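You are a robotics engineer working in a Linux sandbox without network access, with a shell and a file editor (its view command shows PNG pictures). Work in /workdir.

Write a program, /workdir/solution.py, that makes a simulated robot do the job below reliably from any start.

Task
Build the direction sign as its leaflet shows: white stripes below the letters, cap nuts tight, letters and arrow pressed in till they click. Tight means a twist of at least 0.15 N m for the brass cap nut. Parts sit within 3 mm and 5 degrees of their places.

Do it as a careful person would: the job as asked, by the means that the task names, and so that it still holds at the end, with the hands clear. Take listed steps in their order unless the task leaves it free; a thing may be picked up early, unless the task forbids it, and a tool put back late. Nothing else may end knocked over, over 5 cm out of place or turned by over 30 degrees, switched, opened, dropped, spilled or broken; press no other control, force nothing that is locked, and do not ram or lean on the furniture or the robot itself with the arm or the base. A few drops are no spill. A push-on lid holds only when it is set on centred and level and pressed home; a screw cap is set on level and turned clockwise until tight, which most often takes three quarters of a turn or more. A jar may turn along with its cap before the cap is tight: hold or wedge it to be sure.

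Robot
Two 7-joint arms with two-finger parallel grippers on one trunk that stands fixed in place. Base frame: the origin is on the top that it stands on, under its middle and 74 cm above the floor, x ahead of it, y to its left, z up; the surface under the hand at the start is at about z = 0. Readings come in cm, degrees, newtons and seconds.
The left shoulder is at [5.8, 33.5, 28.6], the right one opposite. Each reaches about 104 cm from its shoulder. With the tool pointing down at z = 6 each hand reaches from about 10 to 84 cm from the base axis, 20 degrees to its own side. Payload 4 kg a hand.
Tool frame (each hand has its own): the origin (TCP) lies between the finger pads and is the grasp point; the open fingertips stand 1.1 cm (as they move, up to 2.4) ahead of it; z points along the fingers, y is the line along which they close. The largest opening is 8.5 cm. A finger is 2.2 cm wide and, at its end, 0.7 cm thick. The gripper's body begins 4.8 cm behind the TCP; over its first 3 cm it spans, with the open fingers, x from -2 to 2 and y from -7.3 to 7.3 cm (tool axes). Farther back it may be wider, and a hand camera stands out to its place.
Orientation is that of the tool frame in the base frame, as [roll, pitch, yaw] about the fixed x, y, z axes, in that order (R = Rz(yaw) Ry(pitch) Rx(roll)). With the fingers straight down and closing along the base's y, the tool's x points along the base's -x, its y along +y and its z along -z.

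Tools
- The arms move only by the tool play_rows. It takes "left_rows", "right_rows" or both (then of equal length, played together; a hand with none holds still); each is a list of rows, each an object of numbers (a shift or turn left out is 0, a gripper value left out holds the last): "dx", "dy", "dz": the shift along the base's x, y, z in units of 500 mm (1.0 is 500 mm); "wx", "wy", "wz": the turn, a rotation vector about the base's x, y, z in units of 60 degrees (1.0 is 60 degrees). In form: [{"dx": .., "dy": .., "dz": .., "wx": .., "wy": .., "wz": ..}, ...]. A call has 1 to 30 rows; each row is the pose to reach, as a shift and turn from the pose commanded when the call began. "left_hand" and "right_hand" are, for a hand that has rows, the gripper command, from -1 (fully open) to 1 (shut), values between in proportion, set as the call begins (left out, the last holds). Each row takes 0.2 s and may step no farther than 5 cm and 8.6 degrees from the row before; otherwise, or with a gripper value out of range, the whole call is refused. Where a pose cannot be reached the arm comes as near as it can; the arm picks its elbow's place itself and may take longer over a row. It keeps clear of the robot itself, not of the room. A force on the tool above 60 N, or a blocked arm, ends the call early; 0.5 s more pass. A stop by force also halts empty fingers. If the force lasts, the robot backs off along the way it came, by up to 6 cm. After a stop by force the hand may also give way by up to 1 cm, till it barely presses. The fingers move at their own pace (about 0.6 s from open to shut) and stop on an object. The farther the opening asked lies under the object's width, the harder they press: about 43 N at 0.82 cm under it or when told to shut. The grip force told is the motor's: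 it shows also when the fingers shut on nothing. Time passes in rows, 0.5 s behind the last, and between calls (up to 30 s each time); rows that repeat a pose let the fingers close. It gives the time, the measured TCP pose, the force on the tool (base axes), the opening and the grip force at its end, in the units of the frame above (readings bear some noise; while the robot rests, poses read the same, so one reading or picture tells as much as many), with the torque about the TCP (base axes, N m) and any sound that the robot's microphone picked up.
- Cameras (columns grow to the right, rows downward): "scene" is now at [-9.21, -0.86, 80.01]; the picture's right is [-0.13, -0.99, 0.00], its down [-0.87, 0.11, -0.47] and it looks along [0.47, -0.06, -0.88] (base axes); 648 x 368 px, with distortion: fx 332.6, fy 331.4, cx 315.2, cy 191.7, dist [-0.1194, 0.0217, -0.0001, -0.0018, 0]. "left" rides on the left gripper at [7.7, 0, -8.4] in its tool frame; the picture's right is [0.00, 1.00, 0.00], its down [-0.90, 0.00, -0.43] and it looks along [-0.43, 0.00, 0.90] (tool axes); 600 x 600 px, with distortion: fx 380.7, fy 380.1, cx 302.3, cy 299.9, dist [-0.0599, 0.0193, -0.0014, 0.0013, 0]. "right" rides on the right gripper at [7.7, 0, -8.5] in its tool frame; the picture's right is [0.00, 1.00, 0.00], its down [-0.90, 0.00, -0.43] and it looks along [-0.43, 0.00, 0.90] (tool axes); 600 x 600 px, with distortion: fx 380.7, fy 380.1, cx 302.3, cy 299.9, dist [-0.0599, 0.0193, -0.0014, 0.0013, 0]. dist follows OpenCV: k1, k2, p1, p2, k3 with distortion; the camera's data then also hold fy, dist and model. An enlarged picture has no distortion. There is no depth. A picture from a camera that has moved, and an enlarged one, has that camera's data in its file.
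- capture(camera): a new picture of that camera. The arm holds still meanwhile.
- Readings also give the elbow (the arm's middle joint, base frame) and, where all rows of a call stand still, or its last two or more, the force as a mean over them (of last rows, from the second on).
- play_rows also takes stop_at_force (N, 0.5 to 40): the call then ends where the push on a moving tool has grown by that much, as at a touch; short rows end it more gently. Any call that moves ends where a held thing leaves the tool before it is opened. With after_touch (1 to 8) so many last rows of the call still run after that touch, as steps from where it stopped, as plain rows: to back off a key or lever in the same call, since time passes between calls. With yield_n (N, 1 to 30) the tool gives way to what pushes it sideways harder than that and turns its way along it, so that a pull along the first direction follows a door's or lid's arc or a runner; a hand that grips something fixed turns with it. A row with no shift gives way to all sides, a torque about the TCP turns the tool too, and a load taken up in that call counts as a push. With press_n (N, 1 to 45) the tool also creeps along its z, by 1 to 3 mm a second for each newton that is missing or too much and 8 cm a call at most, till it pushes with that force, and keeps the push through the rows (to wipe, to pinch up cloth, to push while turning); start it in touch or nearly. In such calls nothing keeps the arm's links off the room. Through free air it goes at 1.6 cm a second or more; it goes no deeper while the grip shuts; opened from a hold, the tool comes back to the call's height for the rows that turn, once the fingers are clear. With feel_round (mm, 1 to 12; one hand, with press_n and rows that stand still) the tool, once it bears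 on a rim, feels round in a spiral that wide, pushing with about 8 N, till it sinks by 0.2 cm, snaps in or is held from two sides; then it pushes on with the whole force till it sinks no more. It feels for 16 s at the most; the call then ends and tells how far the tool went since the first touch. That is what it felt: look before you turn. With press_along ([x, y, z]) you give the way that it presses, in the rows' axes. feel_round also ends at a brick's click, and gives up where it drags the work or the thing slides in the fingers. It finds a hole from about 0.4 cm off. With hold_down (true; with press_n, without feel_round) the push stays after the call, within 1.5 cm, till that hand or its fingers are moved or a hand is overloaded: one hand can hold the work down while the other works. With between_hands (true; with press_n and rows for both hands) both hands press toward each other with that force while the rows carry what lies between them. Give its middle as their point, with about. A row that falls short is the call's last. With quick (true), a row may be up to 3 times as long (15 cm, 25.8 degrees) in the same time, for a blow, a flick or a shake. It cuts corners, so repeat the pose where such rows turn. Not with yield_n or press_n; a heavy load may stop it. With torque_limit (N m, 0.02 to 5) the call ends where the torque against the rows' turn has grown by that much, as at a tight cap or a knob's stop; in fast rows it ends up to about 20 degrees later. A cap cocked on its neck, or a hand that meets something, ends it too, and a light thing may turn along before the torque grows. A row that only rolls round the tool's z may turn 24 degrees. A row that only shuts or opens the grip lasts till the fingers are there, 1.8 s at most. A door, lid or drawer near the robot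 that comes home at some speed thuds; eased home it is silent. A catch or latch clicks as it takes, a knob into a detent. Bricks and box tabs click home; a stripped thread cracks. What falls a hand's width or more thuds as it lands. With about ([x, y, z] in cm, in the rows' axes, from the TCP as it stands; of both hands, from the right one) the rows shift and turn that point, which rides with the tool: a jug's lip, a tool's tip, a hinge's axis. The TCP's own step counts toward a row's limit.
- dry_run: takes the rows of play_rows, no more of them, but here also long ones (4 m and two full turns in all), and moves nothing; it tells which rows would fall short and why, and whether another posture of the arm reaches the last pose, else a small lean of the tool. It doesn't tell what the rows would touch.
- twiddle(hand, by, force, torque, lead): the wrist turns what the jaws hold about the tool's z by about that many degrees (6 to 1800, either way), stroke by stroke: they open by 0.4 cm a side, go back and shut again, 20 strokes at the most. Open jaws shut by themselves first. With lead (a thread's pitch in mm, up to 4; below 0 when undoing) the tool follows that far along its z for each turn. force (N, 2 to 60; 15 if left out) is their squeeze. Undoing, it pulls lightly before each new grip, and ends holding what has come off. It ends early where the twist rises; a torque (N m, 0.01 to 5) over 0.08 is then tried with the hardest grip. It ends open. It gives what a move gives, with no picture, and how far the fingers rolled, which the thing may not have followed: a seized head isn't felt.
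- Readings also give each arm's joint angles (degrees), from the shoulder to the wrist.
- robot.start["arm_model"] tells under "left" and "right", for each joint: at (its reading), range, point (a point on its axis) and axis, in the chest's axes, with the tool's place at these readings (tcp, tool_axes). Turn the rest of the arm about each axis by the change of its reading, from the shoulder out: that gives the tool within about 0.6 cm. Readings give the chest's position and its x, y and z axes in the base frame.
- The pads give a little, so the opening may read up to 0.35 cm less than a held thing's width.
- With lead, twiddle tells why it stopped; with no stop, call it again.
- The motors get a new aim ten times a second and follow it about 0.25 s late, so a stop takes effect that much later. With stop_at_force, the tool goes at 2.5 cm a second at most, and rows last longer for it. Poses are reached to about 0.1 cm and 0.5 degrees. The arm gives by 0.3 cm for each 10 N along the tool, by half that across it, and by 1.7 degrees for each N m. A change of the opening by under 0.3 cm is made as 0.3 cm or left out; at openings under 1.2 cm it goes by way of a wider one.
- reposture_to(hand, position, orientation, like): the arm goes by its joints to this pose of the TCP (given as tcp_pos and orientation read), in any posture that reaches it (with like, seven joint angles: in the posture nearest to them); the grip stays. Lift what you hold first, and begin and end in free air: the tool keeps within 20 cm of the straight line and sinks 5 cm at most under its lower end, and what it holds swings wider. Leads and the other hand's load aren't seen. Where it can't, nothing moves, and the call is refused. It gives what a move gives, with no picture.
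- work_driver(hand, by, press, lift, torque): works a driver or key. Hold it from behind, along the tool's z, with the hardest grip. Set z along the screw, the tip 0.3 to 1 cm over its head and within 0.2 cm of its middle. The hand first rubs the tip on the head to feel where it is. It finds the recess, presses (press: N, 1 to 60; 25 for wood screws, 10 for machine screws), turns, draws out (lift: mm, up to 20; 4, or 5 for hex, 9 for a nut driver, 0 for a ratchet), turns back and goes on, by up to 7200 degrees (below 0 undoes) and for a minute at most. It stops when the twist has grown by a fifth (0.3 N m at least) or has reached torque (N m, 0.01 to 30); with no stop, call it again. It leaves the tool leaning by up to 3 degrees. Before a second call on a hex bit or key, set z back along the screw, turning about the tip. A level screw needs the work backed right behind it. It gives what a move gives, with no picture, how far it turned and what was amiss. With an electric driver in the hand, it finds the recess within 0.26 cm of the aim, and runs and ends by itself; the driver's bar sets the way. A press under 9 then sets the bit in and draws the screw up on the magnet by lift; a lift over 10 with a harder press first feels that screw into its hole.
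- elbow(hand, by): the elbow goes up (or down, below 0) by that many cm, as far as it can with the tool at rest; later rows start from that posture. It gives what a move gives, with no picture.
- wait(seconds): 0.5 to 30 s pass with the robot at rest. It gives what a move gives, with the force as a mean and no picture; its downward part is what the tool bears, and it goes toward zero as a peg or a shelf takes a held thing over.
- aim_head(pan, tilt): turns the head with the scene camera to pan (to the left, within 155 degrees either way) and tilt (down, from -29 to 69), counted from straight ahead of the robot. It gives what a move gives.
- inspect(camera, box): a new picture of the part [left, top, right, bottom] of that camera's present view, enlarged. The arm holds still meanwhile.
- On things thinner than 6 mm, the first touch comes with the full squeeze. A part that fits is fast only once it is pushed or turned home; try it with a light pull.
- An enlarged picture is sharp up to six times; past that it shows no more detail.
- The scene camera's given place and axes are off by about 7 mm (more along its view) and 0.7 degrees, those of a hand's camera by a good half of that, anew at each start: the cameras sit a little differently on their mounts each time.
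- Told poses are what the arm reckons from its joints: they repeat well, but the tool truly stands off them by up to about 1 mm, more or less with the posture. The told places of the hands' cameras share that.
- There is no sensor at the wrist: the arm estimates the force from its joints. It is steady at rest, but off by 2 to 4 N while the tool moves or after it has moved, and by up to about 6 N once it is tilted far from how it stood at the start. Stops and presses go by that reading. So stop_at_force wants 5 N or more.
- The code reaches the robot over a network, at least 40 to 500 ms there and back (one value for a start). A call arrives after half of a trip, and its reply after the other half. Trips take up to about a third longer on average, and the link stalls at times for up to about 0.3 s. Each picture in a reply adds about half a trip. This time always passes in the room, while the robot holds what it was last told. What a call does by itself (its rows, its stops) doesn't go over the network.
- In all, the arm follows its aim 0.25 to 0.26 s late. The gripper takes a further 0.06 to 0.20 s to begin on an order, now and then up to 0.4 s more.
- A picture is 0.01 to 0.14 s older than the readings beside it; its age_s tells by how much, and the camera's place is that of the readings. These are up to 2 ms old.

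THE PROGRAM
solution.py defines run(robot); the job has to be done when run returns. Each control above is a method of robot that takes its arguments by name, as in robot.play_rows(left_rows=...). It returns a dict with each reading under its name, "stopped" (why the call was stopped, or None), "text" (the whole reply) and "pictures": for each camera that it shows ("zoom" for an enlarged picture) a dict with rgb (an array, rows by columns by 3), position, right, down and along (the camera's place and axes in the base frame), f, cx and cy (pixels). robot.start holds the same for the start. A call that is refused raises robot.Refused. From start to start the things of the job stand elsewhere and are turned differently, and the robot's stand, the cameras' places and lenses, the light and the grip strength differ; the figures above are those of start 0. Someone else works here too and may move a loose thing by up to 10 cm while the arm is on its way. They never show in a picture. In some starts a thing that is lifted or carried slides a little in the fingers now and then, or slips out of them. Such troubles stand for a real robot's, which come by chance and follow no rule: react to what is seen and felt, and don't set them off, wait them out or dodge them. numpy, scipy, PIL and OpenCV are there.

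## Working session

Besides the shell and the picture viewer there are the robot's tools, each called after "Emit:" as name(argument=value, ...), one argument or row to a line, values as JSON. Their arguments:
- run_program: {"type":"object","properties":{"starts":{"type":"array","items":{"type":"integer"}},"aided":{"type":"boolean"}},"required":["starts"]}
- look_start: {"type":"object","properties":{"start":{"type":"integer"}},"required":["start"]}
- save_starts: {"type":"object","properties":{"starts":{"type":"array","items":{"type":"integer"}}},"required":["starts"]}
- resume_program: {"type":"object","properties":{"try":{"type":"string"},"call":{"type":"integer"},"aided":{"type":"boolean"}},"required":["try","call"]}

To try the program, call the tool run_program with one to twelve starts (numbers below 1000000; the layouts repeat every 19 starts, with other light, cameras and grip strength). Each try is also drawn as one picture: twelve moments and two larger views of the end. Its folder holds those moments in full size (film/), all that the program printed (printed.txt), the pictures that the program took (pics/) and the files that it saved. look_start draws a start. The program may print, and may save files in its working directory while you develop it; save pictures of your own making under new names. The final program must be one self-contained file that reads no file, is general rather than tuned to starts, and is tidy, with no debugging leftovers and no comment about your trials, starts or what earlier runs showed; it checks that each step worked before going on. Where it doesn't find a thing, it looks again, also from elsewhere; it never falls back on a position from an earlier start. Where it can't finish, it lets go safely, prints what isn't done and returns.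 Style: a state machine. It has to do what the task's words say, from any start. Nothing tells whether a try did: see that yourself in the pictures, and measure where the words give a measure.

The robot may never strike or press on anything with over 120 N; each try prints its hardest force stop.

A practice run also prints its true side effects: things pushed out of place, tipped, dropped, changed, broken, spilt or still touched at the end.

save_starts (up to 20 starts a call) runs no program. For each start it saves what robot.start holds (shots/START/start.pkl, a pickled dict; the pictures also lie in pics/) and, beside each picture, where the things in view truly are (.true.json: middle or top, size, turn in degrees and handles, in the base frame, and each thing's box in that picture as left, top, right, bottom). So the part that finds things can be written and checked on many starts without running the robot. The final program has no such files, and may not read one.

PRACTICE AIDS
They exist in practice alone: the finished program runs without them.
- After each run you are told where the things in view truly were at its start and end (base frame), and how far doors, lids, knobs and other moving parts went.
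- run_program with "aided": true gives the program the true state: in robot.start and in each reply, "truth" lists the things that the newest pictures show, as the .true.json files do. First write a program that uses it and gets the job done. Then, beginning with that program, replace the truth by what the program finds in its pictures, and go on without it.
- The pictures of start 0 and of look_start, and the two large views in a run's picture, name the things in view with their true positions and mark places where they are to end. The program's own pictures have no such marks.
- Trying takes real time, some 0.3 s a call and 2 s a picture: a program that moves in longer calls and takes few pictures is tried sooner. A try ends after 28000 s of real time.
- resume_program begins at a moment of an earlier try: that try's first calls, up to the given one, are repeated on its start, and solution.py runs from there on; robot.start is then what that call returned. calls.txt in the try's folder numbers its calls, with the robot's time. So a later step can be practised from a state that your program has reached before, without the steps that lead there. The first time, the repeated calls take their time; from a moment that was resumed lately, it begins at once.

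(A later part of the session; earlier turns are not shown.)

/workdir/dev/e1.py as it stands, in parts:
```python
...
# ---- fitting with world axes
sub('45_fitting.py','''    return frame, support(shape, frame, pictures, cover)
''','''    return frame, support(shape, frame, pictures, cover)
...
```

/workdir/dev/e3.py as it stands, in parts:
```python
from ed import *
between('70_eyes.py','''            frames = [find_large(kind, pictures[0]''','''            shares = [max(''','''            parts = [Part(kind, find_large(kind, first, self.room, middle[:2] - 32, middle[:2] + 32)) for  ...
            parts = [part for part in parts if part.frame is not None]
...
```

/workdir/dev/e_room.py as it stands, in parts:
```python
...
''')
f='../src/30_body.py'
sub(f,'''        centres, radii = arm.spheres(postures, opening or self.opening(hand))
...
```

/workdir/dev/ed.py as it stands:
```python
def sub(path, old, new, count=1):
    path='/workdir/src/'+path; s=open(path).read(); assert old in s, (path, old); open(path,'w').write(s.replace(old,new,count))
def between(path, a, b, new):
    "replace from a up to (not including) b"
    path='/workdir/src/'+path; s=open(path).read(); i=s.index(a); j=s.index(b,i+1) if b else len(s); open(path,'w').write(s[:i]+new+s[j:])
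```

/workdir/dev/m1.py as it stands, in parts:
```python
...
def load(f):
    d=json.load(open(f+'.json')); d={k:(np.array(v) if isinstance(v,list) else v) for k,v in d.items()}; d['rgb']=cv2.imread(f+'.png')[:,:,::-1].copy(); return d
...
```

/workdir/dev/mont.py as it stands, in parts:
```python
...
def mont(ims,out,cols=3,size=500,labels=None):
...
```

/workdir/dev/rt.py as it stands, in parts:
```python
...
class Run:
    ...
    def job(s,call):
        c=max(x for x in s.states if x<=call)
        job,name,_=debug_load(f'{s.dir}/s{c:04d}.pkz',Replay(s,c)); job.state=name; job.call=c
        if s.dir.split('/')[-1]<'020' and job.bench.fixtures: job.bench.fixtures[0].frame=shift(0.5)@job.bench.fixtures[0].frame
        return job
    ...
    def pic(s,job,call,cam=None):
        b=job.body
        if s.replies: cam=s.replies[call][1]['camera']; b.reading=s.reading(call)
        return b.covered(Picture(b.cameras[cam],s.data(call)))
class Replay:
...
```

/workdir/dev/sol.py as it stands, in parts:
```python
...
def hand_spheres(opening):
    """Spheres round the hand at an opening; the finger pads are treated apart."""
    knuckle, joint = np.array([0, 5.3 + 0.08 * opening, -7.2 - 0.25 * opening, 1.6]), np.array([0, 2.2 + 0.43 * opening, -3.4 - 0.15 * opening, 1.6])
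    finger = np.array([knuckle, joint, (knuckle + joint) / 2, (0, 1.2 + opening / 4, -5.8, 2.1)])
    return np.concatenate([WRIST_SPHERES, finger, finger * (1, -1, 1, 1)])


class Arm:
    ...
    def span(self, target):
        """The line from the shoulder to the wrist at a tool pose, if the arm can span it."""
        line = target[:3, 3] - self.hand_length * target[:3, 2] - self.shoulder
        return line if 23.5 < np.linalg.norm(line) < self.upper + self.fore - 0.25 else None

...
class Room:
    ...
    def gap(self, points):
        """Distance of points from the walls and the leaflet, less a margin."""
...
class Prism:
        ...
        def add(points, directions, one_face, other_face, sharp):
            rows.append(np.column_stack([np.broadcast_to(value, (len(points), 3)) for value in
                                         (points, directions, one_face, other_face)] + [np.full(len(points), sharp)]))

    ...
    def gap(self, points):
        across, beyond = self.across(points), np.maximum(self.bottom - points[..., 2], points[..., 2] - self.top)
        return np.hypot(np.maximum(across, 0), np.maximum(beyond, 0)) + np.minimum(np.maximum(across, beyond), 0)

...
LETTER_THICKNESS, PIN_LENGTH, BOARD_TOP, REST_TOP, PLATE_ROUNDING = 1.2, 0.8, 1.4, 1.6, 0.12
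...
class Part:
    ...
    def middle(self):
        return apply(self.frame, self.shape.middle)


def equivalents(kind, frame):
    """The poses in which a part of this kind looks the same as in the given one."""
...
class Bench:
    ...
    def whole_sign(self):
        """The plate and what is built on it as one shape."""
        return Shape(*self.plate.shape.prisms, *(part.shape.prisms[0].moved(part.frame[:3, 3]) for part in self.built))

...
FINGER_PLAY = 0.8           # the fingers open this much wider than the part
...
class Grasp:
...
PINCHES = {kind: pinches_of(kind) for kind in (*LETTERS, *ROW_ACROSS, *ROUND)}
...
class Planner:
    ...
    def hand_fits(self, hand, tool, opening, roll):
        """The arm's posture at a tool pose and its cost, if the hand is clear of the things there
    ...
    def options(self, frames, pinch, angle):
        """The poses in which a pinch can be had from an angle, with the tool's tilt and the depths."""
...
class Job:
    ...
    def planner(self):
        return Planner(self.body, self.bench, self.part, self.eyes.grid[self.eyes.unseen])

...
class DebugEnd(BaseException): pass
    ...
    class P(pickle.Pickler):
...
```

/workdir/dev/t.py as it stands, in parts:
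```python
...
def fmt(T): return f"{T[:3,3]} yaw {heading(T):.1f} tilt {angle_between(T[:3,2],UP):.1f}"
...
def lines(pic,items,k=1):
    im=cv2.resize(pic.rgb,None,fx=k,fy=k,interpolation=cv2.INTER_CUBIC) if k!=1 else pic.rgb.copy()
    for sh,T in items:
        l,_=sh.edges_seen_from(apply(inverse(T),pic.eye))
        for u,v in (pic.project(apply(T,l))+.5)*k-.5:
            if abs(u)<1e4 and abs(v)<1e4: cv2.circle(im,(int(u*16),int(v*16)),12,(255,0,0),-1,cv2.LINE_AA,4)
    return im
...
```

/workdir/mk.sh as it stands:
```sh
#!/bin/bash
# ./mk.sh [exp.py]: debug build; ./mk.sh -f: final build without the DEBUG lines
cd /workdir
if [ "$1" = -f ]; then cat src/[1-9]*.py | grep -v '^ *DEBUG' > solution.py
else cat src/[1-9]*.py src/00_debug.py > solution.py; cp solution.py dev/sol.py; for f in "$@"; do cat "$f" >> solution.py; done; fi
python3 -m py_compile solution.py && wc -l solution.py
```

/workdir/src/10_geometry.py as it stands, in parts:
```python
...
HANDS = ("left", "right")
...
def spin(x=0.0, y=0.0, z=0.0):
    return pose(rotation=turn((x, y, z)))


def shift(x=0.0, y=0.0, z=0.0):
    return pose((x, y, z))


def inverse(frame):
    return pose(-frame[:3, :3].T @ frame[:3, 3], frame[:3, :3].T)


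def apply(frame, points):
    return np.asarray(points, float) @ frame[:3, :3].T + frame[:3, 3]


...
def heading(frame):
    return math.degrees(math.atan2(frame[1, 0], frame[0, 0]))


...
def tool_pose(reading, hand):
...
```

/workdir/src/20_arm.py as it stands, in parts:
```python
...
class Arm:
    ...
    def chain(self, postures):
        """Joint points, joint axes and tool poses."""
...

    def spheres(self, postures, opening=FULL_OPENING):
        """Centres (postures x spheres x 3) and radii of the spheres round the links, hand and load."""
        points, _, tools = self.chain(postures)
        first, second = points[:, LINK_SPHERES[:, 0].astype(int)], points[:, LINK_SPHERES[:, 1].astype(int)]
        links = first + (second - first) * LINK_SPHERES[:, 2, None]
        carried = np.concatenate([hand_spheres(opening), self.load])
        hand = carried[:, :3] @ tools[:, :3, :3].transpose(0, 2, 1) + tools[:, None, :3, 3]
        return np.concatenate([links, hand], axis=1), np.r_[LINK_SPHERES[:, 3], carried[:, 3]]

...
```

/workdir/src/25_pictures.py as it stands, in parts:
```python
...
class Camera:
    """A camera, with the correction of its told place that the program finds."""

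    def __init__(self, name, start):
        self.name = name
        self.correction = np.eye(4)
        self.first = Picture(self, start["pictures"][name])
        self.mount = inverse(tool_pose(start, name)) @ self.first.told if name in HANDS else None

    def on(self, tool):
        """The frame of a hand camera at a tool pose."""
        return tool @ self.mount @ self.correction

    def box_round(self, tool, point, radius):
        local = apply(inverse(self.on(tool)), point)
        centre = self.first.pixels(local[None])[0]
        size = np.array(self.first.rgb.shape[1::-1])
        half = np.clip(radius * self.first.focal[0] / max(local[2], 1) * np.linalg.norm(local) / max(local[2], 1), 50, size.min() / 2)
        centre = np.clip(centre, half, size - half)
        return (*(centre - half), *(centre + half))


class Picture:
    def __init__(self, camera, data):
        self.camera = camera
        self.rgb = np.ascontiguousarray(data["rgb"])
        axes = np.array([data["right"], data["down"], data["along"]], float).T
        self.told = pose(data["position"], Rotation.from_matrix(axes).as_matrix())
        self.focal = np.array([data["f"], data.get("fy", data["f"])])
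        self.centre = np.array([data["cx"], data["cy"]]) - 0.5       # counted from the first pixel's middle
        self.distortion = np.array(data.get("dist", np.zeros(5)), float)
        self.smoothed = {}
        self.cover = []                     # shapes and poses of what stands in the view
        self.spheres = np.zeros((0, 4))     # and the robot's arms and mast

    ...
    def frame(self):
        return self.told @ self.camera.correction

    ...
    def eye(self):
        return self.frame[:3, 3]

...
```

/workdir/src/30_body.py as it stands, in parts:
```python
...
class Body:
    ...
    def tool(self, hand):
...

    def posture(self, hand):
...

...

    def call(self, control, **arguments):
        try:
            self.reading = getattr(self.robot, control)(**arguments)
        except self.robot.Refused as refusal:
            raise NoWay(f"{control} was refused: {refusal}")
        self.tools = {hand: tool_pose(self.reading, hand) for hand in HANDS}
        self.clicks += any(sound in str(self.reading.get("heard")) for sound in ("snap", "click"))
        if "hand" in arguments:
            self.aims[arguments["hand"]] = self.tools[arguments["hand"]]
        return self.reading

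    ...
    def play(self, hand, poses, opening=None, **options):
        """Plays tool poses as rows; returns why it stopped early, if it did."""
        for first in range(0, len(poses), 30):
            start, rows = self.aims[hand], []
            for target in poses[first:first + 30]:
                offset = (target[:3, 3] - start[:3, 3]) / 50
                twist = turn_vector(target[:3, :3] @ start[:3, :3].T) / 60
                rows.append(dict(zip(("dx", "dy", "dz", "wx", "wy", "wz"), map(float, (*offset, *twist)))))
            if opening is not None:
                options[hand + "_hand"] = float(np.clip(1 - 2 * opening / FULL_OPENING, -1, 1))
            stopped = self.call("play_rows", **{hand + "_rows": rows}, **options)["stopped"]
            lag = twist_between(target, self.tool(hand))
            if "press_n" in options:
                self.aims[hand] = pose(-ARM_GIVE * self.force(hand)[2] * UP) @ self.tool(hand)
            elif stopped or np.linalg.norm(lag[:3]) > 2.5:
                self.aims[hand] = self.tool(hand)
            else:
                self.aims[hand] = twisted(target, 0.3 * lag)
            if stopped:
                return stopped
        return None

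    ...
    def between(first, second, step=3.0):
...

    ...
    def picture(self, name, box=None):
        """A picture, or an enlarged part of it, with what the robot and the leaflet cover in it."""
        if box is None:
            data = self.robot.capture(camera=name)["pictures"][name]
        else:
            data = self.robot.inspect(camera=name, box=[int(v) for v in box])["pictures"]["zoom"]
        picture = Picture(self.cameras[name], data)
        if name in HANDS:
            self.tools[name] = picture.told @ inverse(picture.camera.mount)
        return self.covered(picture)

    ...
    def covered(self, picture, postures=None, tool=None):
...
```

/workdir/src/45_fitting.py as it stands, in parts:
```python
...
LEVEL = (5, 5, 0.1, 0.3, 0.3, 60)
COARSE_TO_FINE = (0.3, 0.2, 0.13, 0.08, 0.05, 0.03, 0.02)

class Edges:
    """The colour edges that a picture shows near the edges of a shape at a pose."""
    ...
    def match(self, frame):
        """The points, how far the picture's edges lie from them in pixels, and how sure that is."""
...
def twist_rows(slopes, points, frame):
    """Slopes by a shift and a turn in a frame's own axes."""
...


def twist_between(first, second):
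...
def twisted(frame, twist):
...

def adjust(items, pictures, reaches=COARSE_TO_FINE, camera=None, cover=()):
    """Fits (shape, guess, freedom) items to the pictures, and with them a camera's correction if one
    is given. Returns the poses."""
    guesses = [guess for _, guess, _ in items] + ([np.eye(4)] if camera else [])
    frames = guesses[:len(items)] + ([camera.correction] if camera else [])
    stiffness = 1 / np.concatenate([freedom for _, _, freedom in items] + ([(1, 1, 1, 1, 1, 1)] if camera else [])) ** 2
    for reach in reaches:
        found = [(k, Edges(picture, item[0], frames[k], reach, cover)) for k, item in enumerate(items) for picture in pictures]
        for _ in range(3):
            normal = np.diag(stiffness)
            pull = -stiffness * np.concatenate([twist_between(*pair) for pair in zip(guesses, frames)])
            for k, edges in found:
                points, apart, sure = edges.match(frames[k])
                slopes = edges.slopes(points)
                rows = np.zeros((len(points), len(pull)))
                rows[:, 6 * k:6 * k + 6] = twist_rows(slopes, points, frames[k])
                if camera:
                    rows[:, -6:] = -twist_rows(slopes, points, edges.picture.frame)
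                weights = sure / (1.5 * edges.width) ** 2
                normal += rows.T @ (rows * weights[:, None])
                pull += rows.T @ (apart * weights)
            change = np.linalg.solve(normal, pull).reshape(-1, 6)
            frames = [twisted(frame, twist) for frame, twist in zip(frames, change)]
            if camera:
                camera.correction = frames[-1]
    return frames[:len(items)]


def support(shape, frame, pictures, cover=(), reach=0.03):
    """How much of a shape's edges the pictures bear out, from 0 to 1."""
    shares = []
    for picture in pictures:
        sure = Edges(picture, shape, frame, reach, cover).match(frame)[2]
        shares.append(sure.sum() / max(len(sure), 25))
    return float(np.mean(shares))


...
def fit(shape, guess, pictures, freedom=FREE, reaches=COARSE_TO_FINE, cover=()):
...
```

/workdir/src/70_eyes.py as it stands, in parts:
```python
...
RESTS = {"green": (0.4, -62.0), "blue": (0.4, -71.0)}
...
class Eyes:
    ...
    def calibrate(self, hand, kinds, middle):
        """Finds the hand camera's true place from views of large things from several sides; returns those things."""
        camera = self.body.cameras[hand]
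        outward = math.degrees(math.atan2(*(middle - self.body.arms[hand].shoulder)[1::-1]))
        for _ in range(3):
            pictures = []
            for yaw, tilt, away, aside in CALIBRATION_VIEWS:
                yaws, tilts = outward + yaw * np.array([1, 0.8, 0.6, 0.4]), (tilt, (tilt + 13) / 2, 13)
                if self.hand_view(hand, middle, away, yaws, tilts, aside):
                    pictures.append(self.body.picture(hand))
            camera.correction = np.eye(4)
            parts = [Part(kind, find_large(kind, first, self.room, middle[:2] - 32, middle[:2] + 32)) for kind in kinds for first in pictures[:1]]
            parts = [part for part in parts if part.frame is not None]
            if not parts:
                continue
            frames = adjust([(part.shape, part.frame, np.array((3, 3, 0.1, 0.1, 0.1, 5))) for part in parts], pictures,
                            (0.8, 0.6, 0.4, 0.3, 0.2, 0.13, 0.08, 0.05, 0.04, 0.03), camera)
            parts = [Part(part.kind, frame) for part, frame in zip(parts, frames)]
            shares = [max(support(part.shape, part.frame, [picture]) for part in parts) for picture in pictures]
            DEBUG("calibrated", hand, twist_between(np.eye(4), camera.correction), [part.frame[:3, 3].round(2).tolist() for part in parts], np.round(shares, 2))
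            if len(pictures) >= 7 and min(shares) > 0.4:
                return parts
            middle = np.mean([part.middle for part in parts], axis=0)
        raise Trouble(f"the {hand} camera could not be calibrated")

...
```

```bash
cd /workdir && cp -r src src_022 && cd dev && python3 - <<'E'
from ed import *
sub('20_arm.py','''    def spheres(self, postures''','''    def levers(self, posture):
        """For each joint, the matrix that gives how a point on the hand moves for each degree."""
        points, axes, _ = (value[0] for value in self.chain(posture))
        levers = np.zeros((7, 4, 4))
        levers[:, :3, :3], levers[:, :3, 3] = np.cross(np.eye(3), axes[:, None]), np.cross(points, axes)
        return np.radians(levers)

    def spheres(self, postures''')
sub('25_pictures.py','''    """A camera, with the correction of its told place that the program finds."""''','''    """A camera, with the errors that the program finds in its told place and in the joints that carry it."""''')
sub('25_pictures.py','''        self.correction = np.eye(4)
''','''        self.correction, self.offsets = np.eye(4), np.zeros(7)
''')
sub('25_pictures.py','''    def on(self, tool):''','''    def arm_error(self, levers):
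        """What takes a told pose to the true one."""
        return np.eye(4) + (self.offsets @ levers.reshape(7, 16)).reshape(4, 4)

    def on(self, tool):''')
sub('25_pictures.py','''        self.smoothed = {}
''','''        self.levers = np.zeros((7, 4, 4))   # of the arm that carries the camera
        self.smoothed = {}
''')
sub('25_pictures.py','return self.told @ self.camera.correction','return self.camera.arm_error(self.levers) @ self.told @ self.camera.correction')
sub('30_body.py','''        self.tools = {hand: tool_pose(self.reading, hand) for hand in HANDS}
        self.clicks''','''        self.tools = {hand: self.arm_error(hand) @ tool_pose(self.reading, hand) for hand in HANDS}
        self.clicks''')
sub('30_body.py','''    def call(self, control''','''    def arm_error(self, hand):
        return self.cameras[hand].arm_error(self.arms[hand].levers(self.posture(hand)))

    def call(self, control''')
sub('30_body.py','start, rows = self.aims[hand], []','start, error, rows = self.aims[hand], self.arm_error(hand), []')
sub('30_body.py','''            lag = twist_between(target, self.tool(hand))
''','''            target = self.arm_error(hand) @ inverse(error) @ target
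            lag = twist_between(target, self.tool(hand))
''')
sub('30_body.py','''            self.tools[name] = picture.told @ inverse(picture.camera.mount)
''','''            picture.levers = self.arms[name].levers(self.posture(name))
            self.tools[name] = self.arm_error(name) @ picture.told @ inverse(picture.camera.mount)
''')
between('45_fitting.py','def adjust(','def support(','''def adjust(items, pictures, reaches=COARSE_TO_FINE, camera=None, cover=()):
    """Fits (shape, guess, freedom) items to the pictures, and with them the errors of a camera if one
    is given. Returns the poses."""
    guesses = [guess for _, guess, _ in items] + ([np.eye(4)] if camera else [])
    frames = guesses[:len(items)] + ([camera.correction] if camera else [])
    stiffness = 1 / np.concatenate([freedom for _, _, freedom in items] + ([CAMERA_FREEDOM] if camera else [])) ** 2
    for reach in reaches:
        found = [(k, Edges(picture, item[0], frames[k], reach, cover)) for k, item in enumerate(items) for picture in pictures]
        for _ in range(3):
            normal = np.diag(stiffness)
            pull = -stiffness * np.concatenate([twist_between(*pair) for pair in zip(guesses, frames)] + ([camera.offsets] if camera else []))
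            for k, edges in found:
                points, apart, sure = edges.match(frames[k])
                slopes = edges.slopes(points)
                rows = np.zeros((len(points), len(pull)))
                rows[:, 6 * k:6 * k + 6] = twist_rows(slopes, points, frames[k])
                if camera:
                    rows[:, -13:-7] = -twist_rows(slopes, points, edges.picture.frame)
                    rows[:, -7:] = -np.transpose([np.sum(slopes * apply(lever, points), axis=1) for lever in edges.picture.levers])
                weights = sure / (1.5 * edges.width) ** 2
                normal += rows.T @ (rows * weights[:, None])
                pull += rows.T @ (apart * weights)
            change = np.linalg.solve(normal, pull)
            frames = [twisted(frame, change[6 * k:6 * k + 6]) for k, frame in enumerate(frames)]
            if camera:
                camera.correction, camera.offsets = frames[-1], camera.offsets + change[-7:]
    return frames[:len(items)]


''')
sub('45_fitting.py','COARSE_TO_FINE = (','CAMERA_FREEDOM = (1,) * 6 + (0.03,) * 7     # its place on its mount, and the joints that carry it\nCOARSE_TO_FINE = (')
sub('70_eyes.py','''            camera.correction = np.eye(4)
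            parts =''','''            camera.correction, camera.offsets = np.eye(4), np.zeros(7)
            parts =''')
sub('70_eyes.py','''            frames = adjust([(part.shape, part.frame, np.array((3, 3, 0.1, 0.1, 0.1, 5))) for part in parts], pictures,
                            (0.8, 0.6, 0.4, 0.3, 0.2, 0.13, 0.08, 0.05, 0.04, 0.03), camera)
''','''            levels = [shift(*part.frame[:2, 3], REST_TOP * (part.kind in RESTS)) @ spin(z=heading(part.frame)) for part in parts]
            frames = adjust([(part.shape, level, np.array(ON_LEVEL)) for part, level in zip(parts, levels)], pictures,
                            (0.8, 0.6, 0.4, 0.3, 0.2, 0.13, 0.08, 0.05, 0.04, 0.03), camera)
''')
sub('70_eyes.py','twist_between(np.eye(4), camera.correction), [part','twist_between(np.eye(4), camera.correction), camera.offsets.round(2), [part')
sub('45_fitting.py','CAMERA_FREEDOM =','ON_LEVEL = (3, 3, 0.005, 0.01, 0.01, 5)\nCAMERA_FREEDOM =')
open('/workdir/src/00_debug.py','a').write('Camera.offsets = np.zeros(7); Picture.levers = np.zeros((7, 4, 4))\n')
s=open('rt.py').read().replace("        return b.covered(Picture(b.cameras[cam],s.data(call)))","        p=Picture(b.cameras[cam],s.data(call))\n        if cam in HANDS: p.levers=b.arms[cam].levers(b.posture(cam)); b.tools[cam]=b.arm_error(cam)@p.told@inverse(p.camera.mount)\n        return b.covered(p)"); open('rt.py','w').write(s)
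E
sed -n 46,52p ../src/10_geometry.py; cd .. && ./mk.sh && cd dev && cat > q33.py <<'E'
from rt import *
import sys
sol.DEBUG_LEVEL=0
def study(name):
    r=Run(name); job=r.job(r.states[2]); 
    tests=[int(os.path.basename(f)[1:5]) for f in sorted(glob.glob(r.dir+'/d*_plate.jpg'))]
    for hand in HANDS:
        cs=[c for c,(n,k,_) in r.replies.items() if n=='capture' and k['camera']==hand and c<r.states[1]-8][-13:]
        pics=[r.pic(job,c) for c in cs]; cam=job.body.cameras[hand]; c0=cam.correction.copy()
        parts=[job.bench.fixtures[0]] if hand=='left' else [p for p in job.bench.loose if p.kind in RESTS]
        ts=[c for c in tests if r.replies[c][1].get('camera')==hand][:24:2]
        data=[]
        for c in ts:
            j=r.job(c); j.body.cameras=job.body.cameras; p=r.pic(j,c)
            if j.held is not None: p.cover.append((j.part.shape,j.body.tool(hand)@j.held))
            tr=next(t for k in range(c,0,-1) for t in r.replies[k][2].get('truth',()) if 'plate' in t['name'])
            data.append((j,p,tr))
        for label,fr,jf in (('old',None,0),('.01',ON_LEVEL,.01),('.03',ON_LEVEL,.03),('.1',ON_LEVEL,.1)):
            cam.correction,cam.offsets=c0,np.zeros(7); fs=[p.frame for p in parts]
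            if fr:
                cam.correction=np.eye(4); sol.CAMERA_FREEDOM=(1,)*6+(jf,)*7
                fs=adjust([(p.shape,shift(*p.frame[:2,3],REST_TOP*(p.kind in RESTS))@spin(z=heading(p.frame)),np.array(fr)) for p in parts],pics,(0.8, 0.6, 0.4, 0.3, 0.2, 0.13, 0.08, 0.05, 0.04, 0.03),cam)
            sh=[max(support(p.shape,f,[pic]) for p,f in zip(parts,fs)) for pic in pics]
            errs=[]
            for j,p,tr in data:
                f,s=fit(j.bench.whole_sign(),j.bench.plate.frame,[p],LEVEL,(0.4,)+COARSE_TO_FINE)
                errs.append(f[:3,3]-(*tr['centre'][:2],0))
            errs=np.array(errs).reshape(-1,3)
            print(name[4:],hand,label,f'sup {min(sh):.2f} {np.mean(sh):.2f}',twist_between(np.eye(4),cam.correction).round(2),cam.offsets[1:6].round(2),'| n',len(errs),*( (errs.mean(0).round(2),errs.std(0).round(2)) if len(errs) else ()))
for a in sys.argv[1:]: study(a)
E
python3 q33.py 022_start8 022_start13 021_start16 022_start3
```

```text
def inverse(frame):
    return pose(-frame[:3, :3].T @ frame[:3, 3], frame[:3, :3].T)


def apply(frame, points):
    return np.asarray(points, float) @ frame[:3, :3].T + frame[:3, 3]

2746 solution.py
start8 left old sup 0.68 0.72 [ 0.17 -0.2   0.47 -0.62 -0.03 -0.07] [0. 0. 0. 0. 0.] | n 2 [ 0.08 -0.    0.05] [0.   0.02 0.02]
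start8 left .01 sup 0.68 0.72 [ 0.17 -0.19  0.47 -0.59 -0.04 -0.08] [ 0.   -0.    0.    0.01  0.  ] | n 2 [0.08 0.01 0.05] [0.   0.02 0.02]
start8 left .03 sup 0.68 0.72 [ 0.17 -0.18  0.47 -0.59 -0.04 -0.09] [ 0.01 -0.01 -0.    0.02  0.01] | n 2 [0.08 0.01 0.05] [0.   0.02 0.02]
start8 left .1 sup 0.68 0.72 [ 0.17 -0.18  0.47 -0.59 -0.04 -0.09] [ 0.02 -0.03 -0.02  0.02  0.02] | n 2 [ 0.07 -0.    0.04] [0.   0.01 0.02]
start8 right old sup 0.43 0.67 [-0.51  0.08 -0.18  0.41 -0.15 -0.57] [0. 0. 0. 0. 0.] | n 3 [ 0.01  0.13 -0.07] [0.03 0.1  0.06]
start8 right .01 sup 0.65 0.74 [-0.47  0.1  -0.37  0.32 -0.15 -0.38] [ 0.05 -0.04  0.04  0.16 -0.  ] | n 3 [-0.04 -0.01 -0.03] [0.03 0.06 0.09]
start8 right .03 sup 0.68 0.77 [-0.46  0.1  -0.4   0.28 -0.14 -0.33] [ 0.07 -0.19  0.07  0.24 -0.04] | n 3 [-0.04  0.04  0.05] [0.03 0.03 0.01]
start8 right .1 sup 0.68 0.77 [-0.44  0.09 -0.4   0.28 -0.16 -0.3 ] [ 0.05 -0.26  0.1   0.26 -0.07] | n 3 [-0.07  0.07  0.05] [0.02 0.03 0.01]
start13 left old sup 0.44 0.67 [ 0.08  0.34  0.37 -0.16 -0.3  -0.27] [0. 0. 0. 0. 0.] | n 9 [-0.1   0.04  0.17] [0.04 0.06 0.04]
start13 left .01 sup 0.71 0.76 [ 0.02  0.27  0.53 -0.17 -0.2  -0.25] [ 0.01  0.01 -0.05  0.01 -0.07] | n 9 [-0.04 -0.02  0.01] [0.04 0.06 0.04]
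start13 left .03 sup 0.73 0.77 [ 0.02  0.29  0.52 -0.16 -0.19 -0.26] [ 0.03  0.03 -0.04  0.02 -0.08] | n 9 [-0.02 -0.01  0.  ] [0.04 0.06 0.04]
start13 left .1 sup 0.72 0.77 [ 0.01  0.29  0.51 -0.15 -0.19 -0.27] [ 0.03  0.06 -0.04  0.02 -0.09] | n 9 [-0.    0.01  0.  ] [0.04 0.06 0.04]
start13 right old sup 0.69 0.74 [-0.05  0.13  0.71 -0.12 -0.24 -0.27] [0. 0. 0. 0. 0.] | n 6 [-0.01 -0.09  0.04] [0.03 0.02 0.03]
start13 right .01 sup 0.69 0.75 [-0.07  0.13  0.7  -0.11 -0.2  -0.27] [ 0.03 -0.02 -0.02  0.01 -0.02] | n 6 [-0.01 -0.08  0.03] [0.04 0.03 0.03]
start13 right .03 sup 0.70 0.75 [-0.07  0.13  0.69 -0.12 -0.2  -0.28] [ 0.06 -0.05 -0.04  0.01 -0.  ] | n 6 [-0.03 -0.06  0.03] [0.03 0.03 0.03]
start13 right .1 sup 0.70 0.75 [-0.08  0.13  0.69 -0.13 -0.19 -0.29] [ 0.08 -0.06 -0.06  0.01  0.02] | n 6 [-0.03 -0.06  0.03] [0.03 0.03 0.03]
start16 left old sup 0.51 0.59 [-0.12  0.1  -0.78 -0.04 -0.03 -0.04] [0. 0. 0. 0. 0.] | n 12 [-0.16  0.    0.  ] [0.06 0.03 0.08]
start16 left .01 sup 0.52 0.60 [-0.11  0.06 -0.79 -0.1  -0.03 -0.02] [ 0.    0.01 -0.02 -0.02 -0.01] | n 12 [-0.14 -0.02  0.  ] [0.05 0.03 0.07]
start16 left .03 sup 0.55 0.61 [-0.11  0.03 -0.79 -0.18 -0.03  0.01] [ 0.03  0.08 -0.06 -0.04  0.01] | n 12 [-0.1  -0.01 -0.01] [0.05 0.02 0.07]
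start16 left .1 sup 0.55 0.61 [-0.12  0.01 -0.79 -0.23 -0.02  0.01] [ 0.08  0.15 -0.13 -0.05  0.07] | n 12 [-0.04  0.04 -0.03] [0.05 0.03 0.07]
start16 right old sup 0.52 0.62 [-0.64 -0.13 -1.45 -0.05  0.17 -0.31] [0. 0. 0. 0. 0.] | n 6 [ 0.13 -0.03 -0.05] [0.06 0.04 0.07]
start16 right .01 sup 0.64 0.69 [-0.59 -0.06 -1.6  -0.06  0.09 -0.32] [-0.01 -0.01  0.04 -0.02  0.08] | n 6 [ 0.03 -0.08  0.07] [0.03 0.04 0.05]
start16 right .03 sup 0.65 0.69 [-0.59 -0.06 -1.59 -0.06  0.09 -0.34] [-0.   -0.03  0.02 -0.04  0.11] | n 6 [ 0.01 -0.06  0.06] [0.03 0.04 0.05]
start16 right .1 sup 0.65 0.69 [-0.59 -0.06 -1.59 -0.07  0.1  -0.35] [ 0.03 -0.05 -0.02 -0.05  0.15] | n 6 [-0.   -0.04  0.06] [0.03 0.04 0.06]
start3 left old sup 0.43 0.60 [-0.09  0.14 -0.29 -0.34  0.03 -0.12] [0. 0. 0. 0. 0.] | n 1 [ 0.11 -0.08 -0.07] [0. 0. 0.]
start3 left .01 sup 0.56 0.65 [-0.05  0.24 -0.45 -0.27 -0.04 -0.16] [0.01 0.01 0.04 0.02 0.05] | n 1 [ 0.05 -0.    0.06] [0. 0. 0.]
start3 left .03 sup 0.57 0.66 [-0.05  0.24 -0.46 -0.3  -0.05 -0.19] [0.03 0.08 0.04 0.03 0.08] | n 1 [0.09 0.05 0.06] [0. 0. 0.]
start3 left .1 sup 0.57 0.66 [-0.05  0.22 -0.47 -0.34 -0.05 -0.2 ] [0.05 0.13 0.01 0.04 0.1 ] | n 1 [0.12 0.08 0.06] [0. 0. 0.]
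start3 right old sup 0.75 0.84 [ 0.59  0.63  0.42  0.12  0.28 -0.28] [0. 0. 0. 0. 0.] | n 3 [ 0.01 -0.16 -0.01] [0.01 0.01 0.02]
start3 right .01 sup 0.79 0.86 [ 0.58  0.59  0.46  0.1   0.28 -0.3 ] [-0.06 -0.01 -0.02 -0.01  0.01] | n 3 [ 0.03 -0.11 -0.01] [0.02 0.02 0.02]
start3 right .03 sup 0.80 0.86 [ 0.59  0.58  0.47  0.11  0.28 -0.31] [-0.08 -0.04 -0.03 -0.02  0.02] | n 3 [ 0.02 -0.09 -0.01] [0.03 0.02 0.01]
start3 right .1 sup 0.79 0.86 [ 0.58  0.58  0.47  0.11  0.28 -0.33] [-0.08 -0.05 -0.03 -0.02  0.02] | n 3 [ 0.02 -0.08 -0.01] [0.03 0.02 0.01]
```

```bash
cd /workdir && cd dev && python3 - <<'E'
from ed import *
sub('45_fitting.py','(0.03,) * 7','(0.04,) * 7')
E
cd .. && ./mk.sh && W=150 dev/L 022_start12 0 2000 "TROUBLE|TESTDROP|sweep" | head -40; echo; W=150 dev/L 022_start13 0 3000 "TROUBLE|TESTDROP|sweep \[" | head -40
```

```text
2746 solution.py
[232 434s] TESTDROP green [28.6 -7.4 11.5]
[232 434s] TROUBLE test drop [28.6 -7.4 11.5] 8.44
[276 496s] TESTDROP blue [ 28.4 -16.7 9.6]
[276 496s] TROUBLE test drop [ 28.5 -16.7 9.6] 8.44
[282 503s] == sweep blue right cpu 65
[282 503s] sweep [ 28.1 -16.6 0.9] left [ 33.2 -21.7 2.6] [ 27.8 -16.4 2.6] [-0. -0. -1.]
[333 587s] TESTDROP nut [ 29. -13.6 10.4]
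[333 587s] TROUBLE test drop [ 28.9 -13.6 10.4] 8.44
[630 1140s] == sweep nut left cpu 101
[630 1140s] sweep [ 26.3 -29.8 1.1] left [ 27.5 -32.6 2.8] [ 24.5 -25.5 2.8] [-0. -0. -1.]
[744 1387s] TESTDROP I [45.5 23.6 12.7]
[744 1387s] TROUBLE test drop [45.5 23.7 12.7] 8.4
[747 1391s] TROUBLE no camera gets a view of the place [41.9 18.7 13.9] 0.0
[778 1506s] TROUBLE no camera gets a view of the place [ 23.8 -32.8 58.2] 0.0
[860 1668s] TROUBLE the I is not in its seat [22.5 5.6 17.4] 5.04
[912 1735s] TROUBLE the I does not go in [30.6 5.2 6.3] 4.2
[988 1846s] TESTDROP E [31.3 37.4 12.3]
[988 1846s] TROUBLE test drop [31.3 37.4 12.3] 8.4
[1102 2035s] == sweep T left cpu 259
[1102 2035s] TROUBLE the T can be neither taken nor pushed from where it lies [17.7 45.8 12.8] 5.04
[1104 2038s] == sweep T left cpu 260
[1104 2038s] TROUBLE the T can be neither taken nor pushed from where it lies [17.6 45.8 12.8] 5.04
[1106 2041s] == sweep T left cpu 262
[1106 2041s] TROUBLE the T can be neither taken nor pushed from where it lies [17.6 45.8 12.8] 5.04
[1122 2058s] == sweep T left cpu 266
[1122 2058s] TROUBLE the T can be neither taken nor pushed from where it lies [18.9 42.2 15.1] 5.04
[1124 2061s] == sweep T left cpu 267
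[1124 2061s] TROUBLE the T can be neither taken nor pushed from where it lies [18.9 42.2 15.1] 5.04
[1126 2064s] == sweep T left cpu 269
[1126 2064s] TROUBLE the T can be neither taken nor pushed from where it lies [18.9 42.2 15.1] 5.04
[1142 2079s] == sweep T left cpu 273
[1142 2079s] TROUBLE the T can be neither taken nor pushed from where it lies [21.8 40.5 15. ] 5.04
[1144 2082s] == sweep T left cpu 274
[1144 2082s] TROUBLE the T can be neither taken nor pushed from where it lies [21.8 40.5 15. ] 5.04
[1146 2085s] == sweep T left cpu 276
[1146 2085s] TROUBLE the T can be neither taken nor pushed from where it lies [21.8 40.6 15. ] 5.04
[1162 2101s] == sweep T left cpu 280
[1162 2101s] TROUBLE the T can be neither taken nor pushed from where it lies [21.8 40.7 15. ] 5.04
[1164 2103s] == sweep T left cpu 282
[1164 2103s] TROUBLE the T can be neither taken nor pushed from where it lies [21.8 40.7 15. ] 5.04

[306 550s] TESTDROP nut [ 24.1 -14.6 11.4]
[306 550s] TROUBLE test drop [ 24.2 -14.5 11.4] 8.45
[317 566s] TROUBLE the nut is not in its seat [ 28.1 -15.5 30.9] 0.0
[320 572s] sweep [ 11.7 -14.1 1.1] left [ 10.5 -16.9 2.8] [13.5 -9.9 2.8] [-0. 0. -1.]
[328 589s] sweep [14.4 -8.4 1.1] left [ 13.3 -10.9 2.8] [16.2 -3.9 2.8] [-0. 0. -1.]
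[342 624s] sweep [17. -2.2 1. ] left [18. 0.2 2.7] [15.1 -6.8 2.7] [-0. 0. -1.]
[549 1097s] TROUBLE the pictures do not agree on how the nut lies [44. 4.4 5.4] 3.01
[757 1530s] TESTDROP E [39.4 14.3 10.7]
[757 1530s] TROUBLE test drop [39.5 14.3 10.6] 8.45
[1027 2222s] TROUBLE no E was found [23.9 32.9 58.2] 0.0
[1326 2993s] TROUBLE no E was found [24. 32.8 58.2] 0.0
[1350 3029s] TESTDROP X [26.3 25.4 13.5]
[1350 3029s] TROUBLE test drop [26.3 25.4 13.5] 8.35
[1434 3176s] TESTDROP T [30.5 1.2 13.4]
[1434 3176s] TROUBLE test drop [30.5 1.2 13.4] 8.45
[1641 3755s] TROUBLE the T is not where it was [43.9 5. 7.1] 4.96
[1949 4556s] TROUBLE no T was found [ 24. -32.9 58.2] 4.96
[1962 4583s] TESTDROP W [25.4 16.1 14.9]
[1962 4583s] TROUBLE test drop [25.4 16.1 15. ] 8.4
[2007 4685s] TROUBLE the C can be neither taken nor pushed from where it lies [62.5 32. 26.7] 5.04
[2025 4717s] TROUBLE the C can be neither taken nor pushed from where it lies [58.8 30.2 26.8] 5.04
[2027 4722s] TROUBLE the C can be neither taken nor pushed from where it lies [59.7 29.6 14.9] 5.04
[2029 4726s] TROUBLE the C can be neither taken nor pushed from where it lies [59.8 29.5 14.9] 5.04
[2047 4756s] TROUBLE the C can be neither taken nor pushed from where it lies [57.6 27.9 26.8] 5.04
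[2049 4761s] TROUBLE the C can be neither taken nor pushed from where it lies [58.7 27.6 14.8] 5.04
[2051 4766s] TROUBLE the C can be neither taken nor pushed from where it lies [58.8 27.5 14.9] 5.04
[2067 4793s] TROUBLE the C can be neither taken nor pushed from where it lies [60. 29.8 14.8] 5.04
[2069 4797s] TROUBLE the C can be neither taken nor pushed from where it lies [60. 29.8 14.8] 5.04
[2071 4801s] TROUBLE the C can be neither taken nor pushed from where it lies [60. 29.8 14.8] 5.04
[2089 4832s] TROUBLE the C can be neither taken nor pushed from where it lies [57.9 28.7 26.8] 5.04
```

```bash
cd /workdir/dev && cat > q34.py <<'E'
from rt import *
import sys
# q34 run call... : the last picture before each call with the bench drawn in; truth near the part
r=Run(sys.argv[1]); ims=[]; ls=[]
for a in sys.argv[2:]:
    c=max(k for k in r.files if k<=int(a)); job=r.job(min([s for s in r.states if s>=c] or [c])); p=r.pic(job,c)
    ims.append(lines(p,[(q.shape,q.frame) for q in job.bench.loose])); ls.append(str(c))
    if job.part:
        print(c,job.state,job.part.kind,fmt(job.part.frame),'mid',job.part.middle.round(2),round(job.part.worth,2))
        for k in range(c,0,-1):
            if 'truth' in r.replies[k][2]:
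                for t in r.replies[k][2]['truth']:
                    if 'centre' in t and np.linalg.norm(np.array(t['centre'])-job.part.middle)<9: print('    ',t['name'],t['centre'],t.get('yaw'),t.get('tilt'))
                break
mont(ims,'../view/a.png',cols=int(os.environ.get('C',min(3,len(ims)))),size=int(os.environ.get('S',500)),labels=ls)
E
python3 q34.py 022_start12 1102; cp ../view/a.png ../view/b.png; python3 q34.py 022_start13 2007 2029; python3 -c "
import cv2,numpy as np
cv2.imwrite('../view/a.png',np.hstack([cv2.imread('../view/b.png'),cv2.imread('../view/a.png')]))"
```

```text
1102 look T [16.976 35.77   0.652] yaw 11.8 tilt 17.6 mid [17.13 35.86  1.22] 0.89
     white letter t [17.1, 35.8, 0.8] 12.0 18
2007 choose C [64.813 25.81   0.679] yaw 18.7 tilt 15.1 mid [64.96 25.74  1.26] 0.48
     white letter c [65.0, 25.8, 0.9] 19.0 15
2029 choose C [64.799 25.802  0.68 ] yaw 18.8 tilt 15.1 mid [64.94 25.74  1.26] 0.49
     white letter c [65.0, 25.8, 0.9] 19.0 15
```

View /workdir/view/a.png

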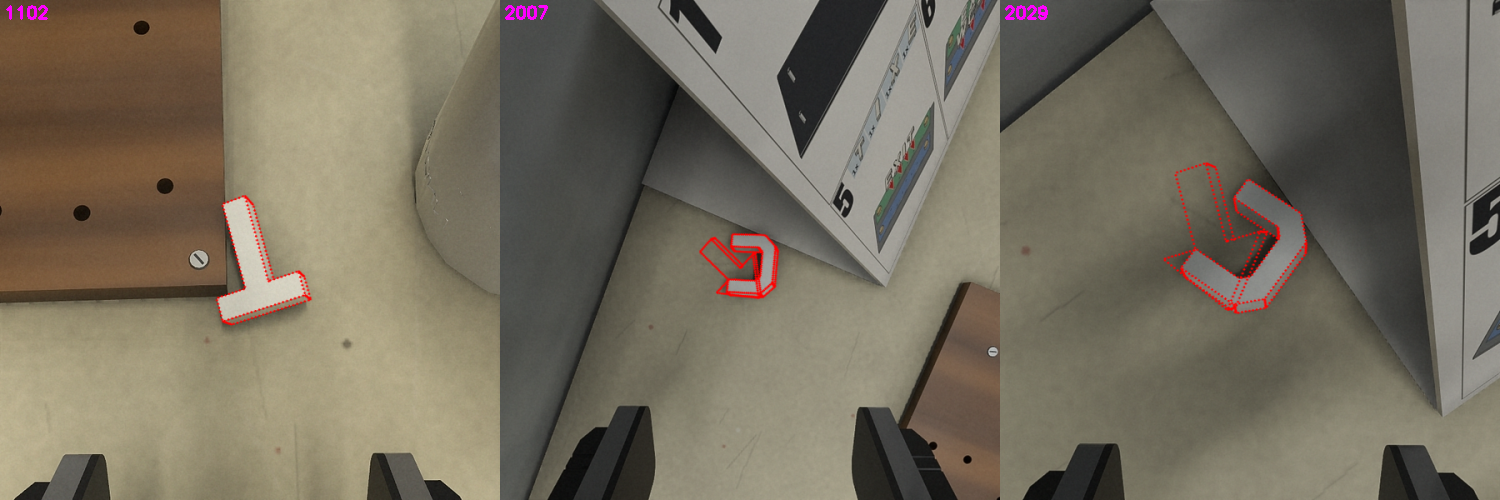

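```bash
cd /workdir/dev && cat > q35.py <<'E'
import re,glob,pickle,ast,numpy as np,collections,sys
names={'barrel':'barrel','nut':'nut','arrow':'arrow',**{k:'letter '+k.lower() for k in 'EXITWC'}}
H=collections.defaultdict(lambda:np.zeros(10,int)); ex=[]
for d in sorted(sum((glob.glob(f'../runs/{a}_*') for a in sys.argv[1:]),[])):
    T={}
    with open(d+'/replies.pkl','rb') as f:
        while True:
            try: c,n,k,r=pickle.load(f)
            except EOFError: break
            if n in('capture','inspect'): T[c]=r.get('truth',[])
    for l in open(d+'/log.txt'):
        m=re.match(r'\[(\d+) \d+s\] seen (left|right) (.*)',l)
        if not m: continue
        c=int(m[1]); tr=[t for t in T.get(c,[]) if 'centre' in t]
        if len(T.get(c,[]))>=16: continue
        for kind,mid,w in ast.literal_eval('['+m[3].replace(') (','), (')+']'):
            near=[t for t in tr if np.linalg.norm(np.subtract(t['centre'],mid)[:2])<1.6 and any(v in t['name'] for v in names.values())]
            cls='right' if any(names[kind] in t['name'] for t in near) else 'other' if near else 'phantom'
            H[cls][min(int(w*10),9)]+=1
            if cls!='right' and w>.4: ex.append((d[8:],c,kind,mid,w,cls))
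for k,v in H.items(): print(k,v)
print(len(ex)); seen=set()
for e in ex:
    k=(e[0],round(e[3][0]/3),round(e[3][1]/3))
    if k not in seen: print(e); seen.add(k)
E
python3 q35.py 021 022 | head -60
```

```text
right [ 0  0  0  1  2  1  6 28 28 23]
phantom [0 0 9 1 3 1 4 1 1 4]
other [0 0 2 0 0 0 0 0 0 0]
14
('021_start16', 502, 'nut', [47.1, -7.7, 0.6], 0.85, 'phantom')
('021_start16', 1176, 'nut', [47.2, -7.4, 0.6], 0.93, 'phantom')
('022_start12', 747, 'I', [46.4, 14.9, 0.6], 0.62, 'phantom')
('022_start15', 723, 'X', [45.0, -3.0, 1.4], 0.6, 'phantom')
('022_start2', 645, 'X', [36.5, 11.6, 1.4], 0.72, 'phantom')
```

```bash
cd /workdir/dev && cat > q36.py <<'E'
from rt import *
import sys
# why is there no grasp?
r=Run(sys.argv[1]); job=r.job(int(sys.argv[2])); P=job.planner(); part=job.part
print(job.state,part.kind,fmt(part.frame),[(q.kind,q.middle.round(1),round(q.worth,2)) for q in job.bench.loose if np.linalg.norm(q.middle-part.middle)<9])
print('board',fmt(job.bench.fixtures[0].frame),'plate',fmt(job.bench.plate.frame))
starts=equivalents(part.kind,part.frame)
for k,pinch in enumerate(PINCHES[part.kind]):
    for angle in pinch.angles:
        for frame,tilt,depths,key in P.options(starts,pinch,angle):
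            g=max((Grasp(pinch,angle,o,d,0) for o,d in depths.items()),key=lambda g:g.quality)
            out=[]
            for hand in HANDS:
                for fl in (0,1):
                    t=frame@g.tool@spin(z=180*fl); sp=hand_spheres(g.width+FINGER_PLAY)
                    out.append('span' if job.body.arms[hand].span(t) is None else 'gap' if (P.gap(apply(t,sp[:,:3]))-sp[:,3]).min()<.2 else round(P.hand_fits(hand,t,g.width+FINGER_PLAY,0)[1],1))
            print(k,angle,'tilt',round(tilt),(frame@g.tool)[:3,2].round(2),'depth',round(g.depth,2),'q',round(g.quality,2),out)
E
python3 q36.py 022_start12 1102
```

```text
look T [16.976 35.77   0.652] yaw 11.8 tilt 17.6 [('T', array([17.1, 35.9,  1.2]), 0.89)]
board [31.668 28.959 -0.003] yaw 0.0 tilt 0.1 plate [26.332  0.949 -0.009] yaw -2.2 tilt 0.1
0 0 tilt 18 [-0.26 -0.15 -0.95] depth -0.45 q 0.08 ['span', 'span', 'span', 'span']
0 12 tilt 29 [-0.45 -0.19 -0.87] depth -0.75 q 0.0 [1.4, 0.8, 'span', 'span']
0 -12 tilt 7 [-0.06 -0.11 -0.99] depth -0.2 q 0.32 ['span', 'span', 'span', 'span']
0 24 tilt 41 [-0.62 -0.22 -0.75] depth -1.1 q 0.0 [0.5, 0.0, 'span', 'span']
0 -24 tilt 9 [ 0.14 -0.06 -0.99] depth -0.05 q 0.45 ['span', 'span', inf, inf]
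0 -62 tilt 45 [ 0.71  0.1  -0.7 ] depth -0.0 q 0.5 ['span', 'span', inf, inf]
0 -45 tilt 29 [ 0.48  0.03 -0.88] depth 0.15 q 0.7 ['span', 'span', inf, inf]
1 0 tilt 18 [-0.26 -0.15 -0.95] depth -0.9 q 0.0 ['span', 'span', 'span', 'span']
1 12 tilt 24 [-0.21 -0.35 -0.91] depth -1.1 q 0.0 [inf, inf, 'span', 'span']
1 -12 tilt 18 [-0.3   0.05 -0.95] depth -0.95 q 0.0 ['span', 'span', 0.0, 0.0]
1 24 tilt 34 [-0.14 -0.53 -0.83] depth -1.35 q 0.0 [1.5, 1.5, 'span', 'span']
1 -24 tilt 25 [-0.33  0.26 -0.91] depth -1.25 q 0.0 [inf, inf, 0.0, 0.0]
1 -45 tilt 42 [-0.35  0.58 -0.74] depth -2.05 q 0.0 [0.3, 0.3, 0.0, 0.0]
2 0 tilt 18 [-0.26 -0.15 -0.95] depth -1.05 q 0.0 ['span', 'span', 'span', 'span']
2 12 tilt 24 [-0.21 -0.35 -0.91] depth -0.7 q 0.0 [inf, inf, 'span', 'span']
2 -12 tilt 18 [-0.3   0.05 -0.95] depth -1.55 q 0.0 ['span', 'span', 0.0, 0.0]
2 24 tilt 34 [-0.14 -0.53 -0.83] depth -0.45 q 0.1 [1.1, 1.2, 'span', 'span']
2 -24 tilt 25 [-0.33  0.26 -0.91] depth -1.85 q 0.0 ['span', 'span', 0.0, 0.0]
2 -45 tilt 42 [-0.35  0.58 -0.74] depth -2.55 q 0.0 [0.7, 0.7, 0.0, 0.0]
```

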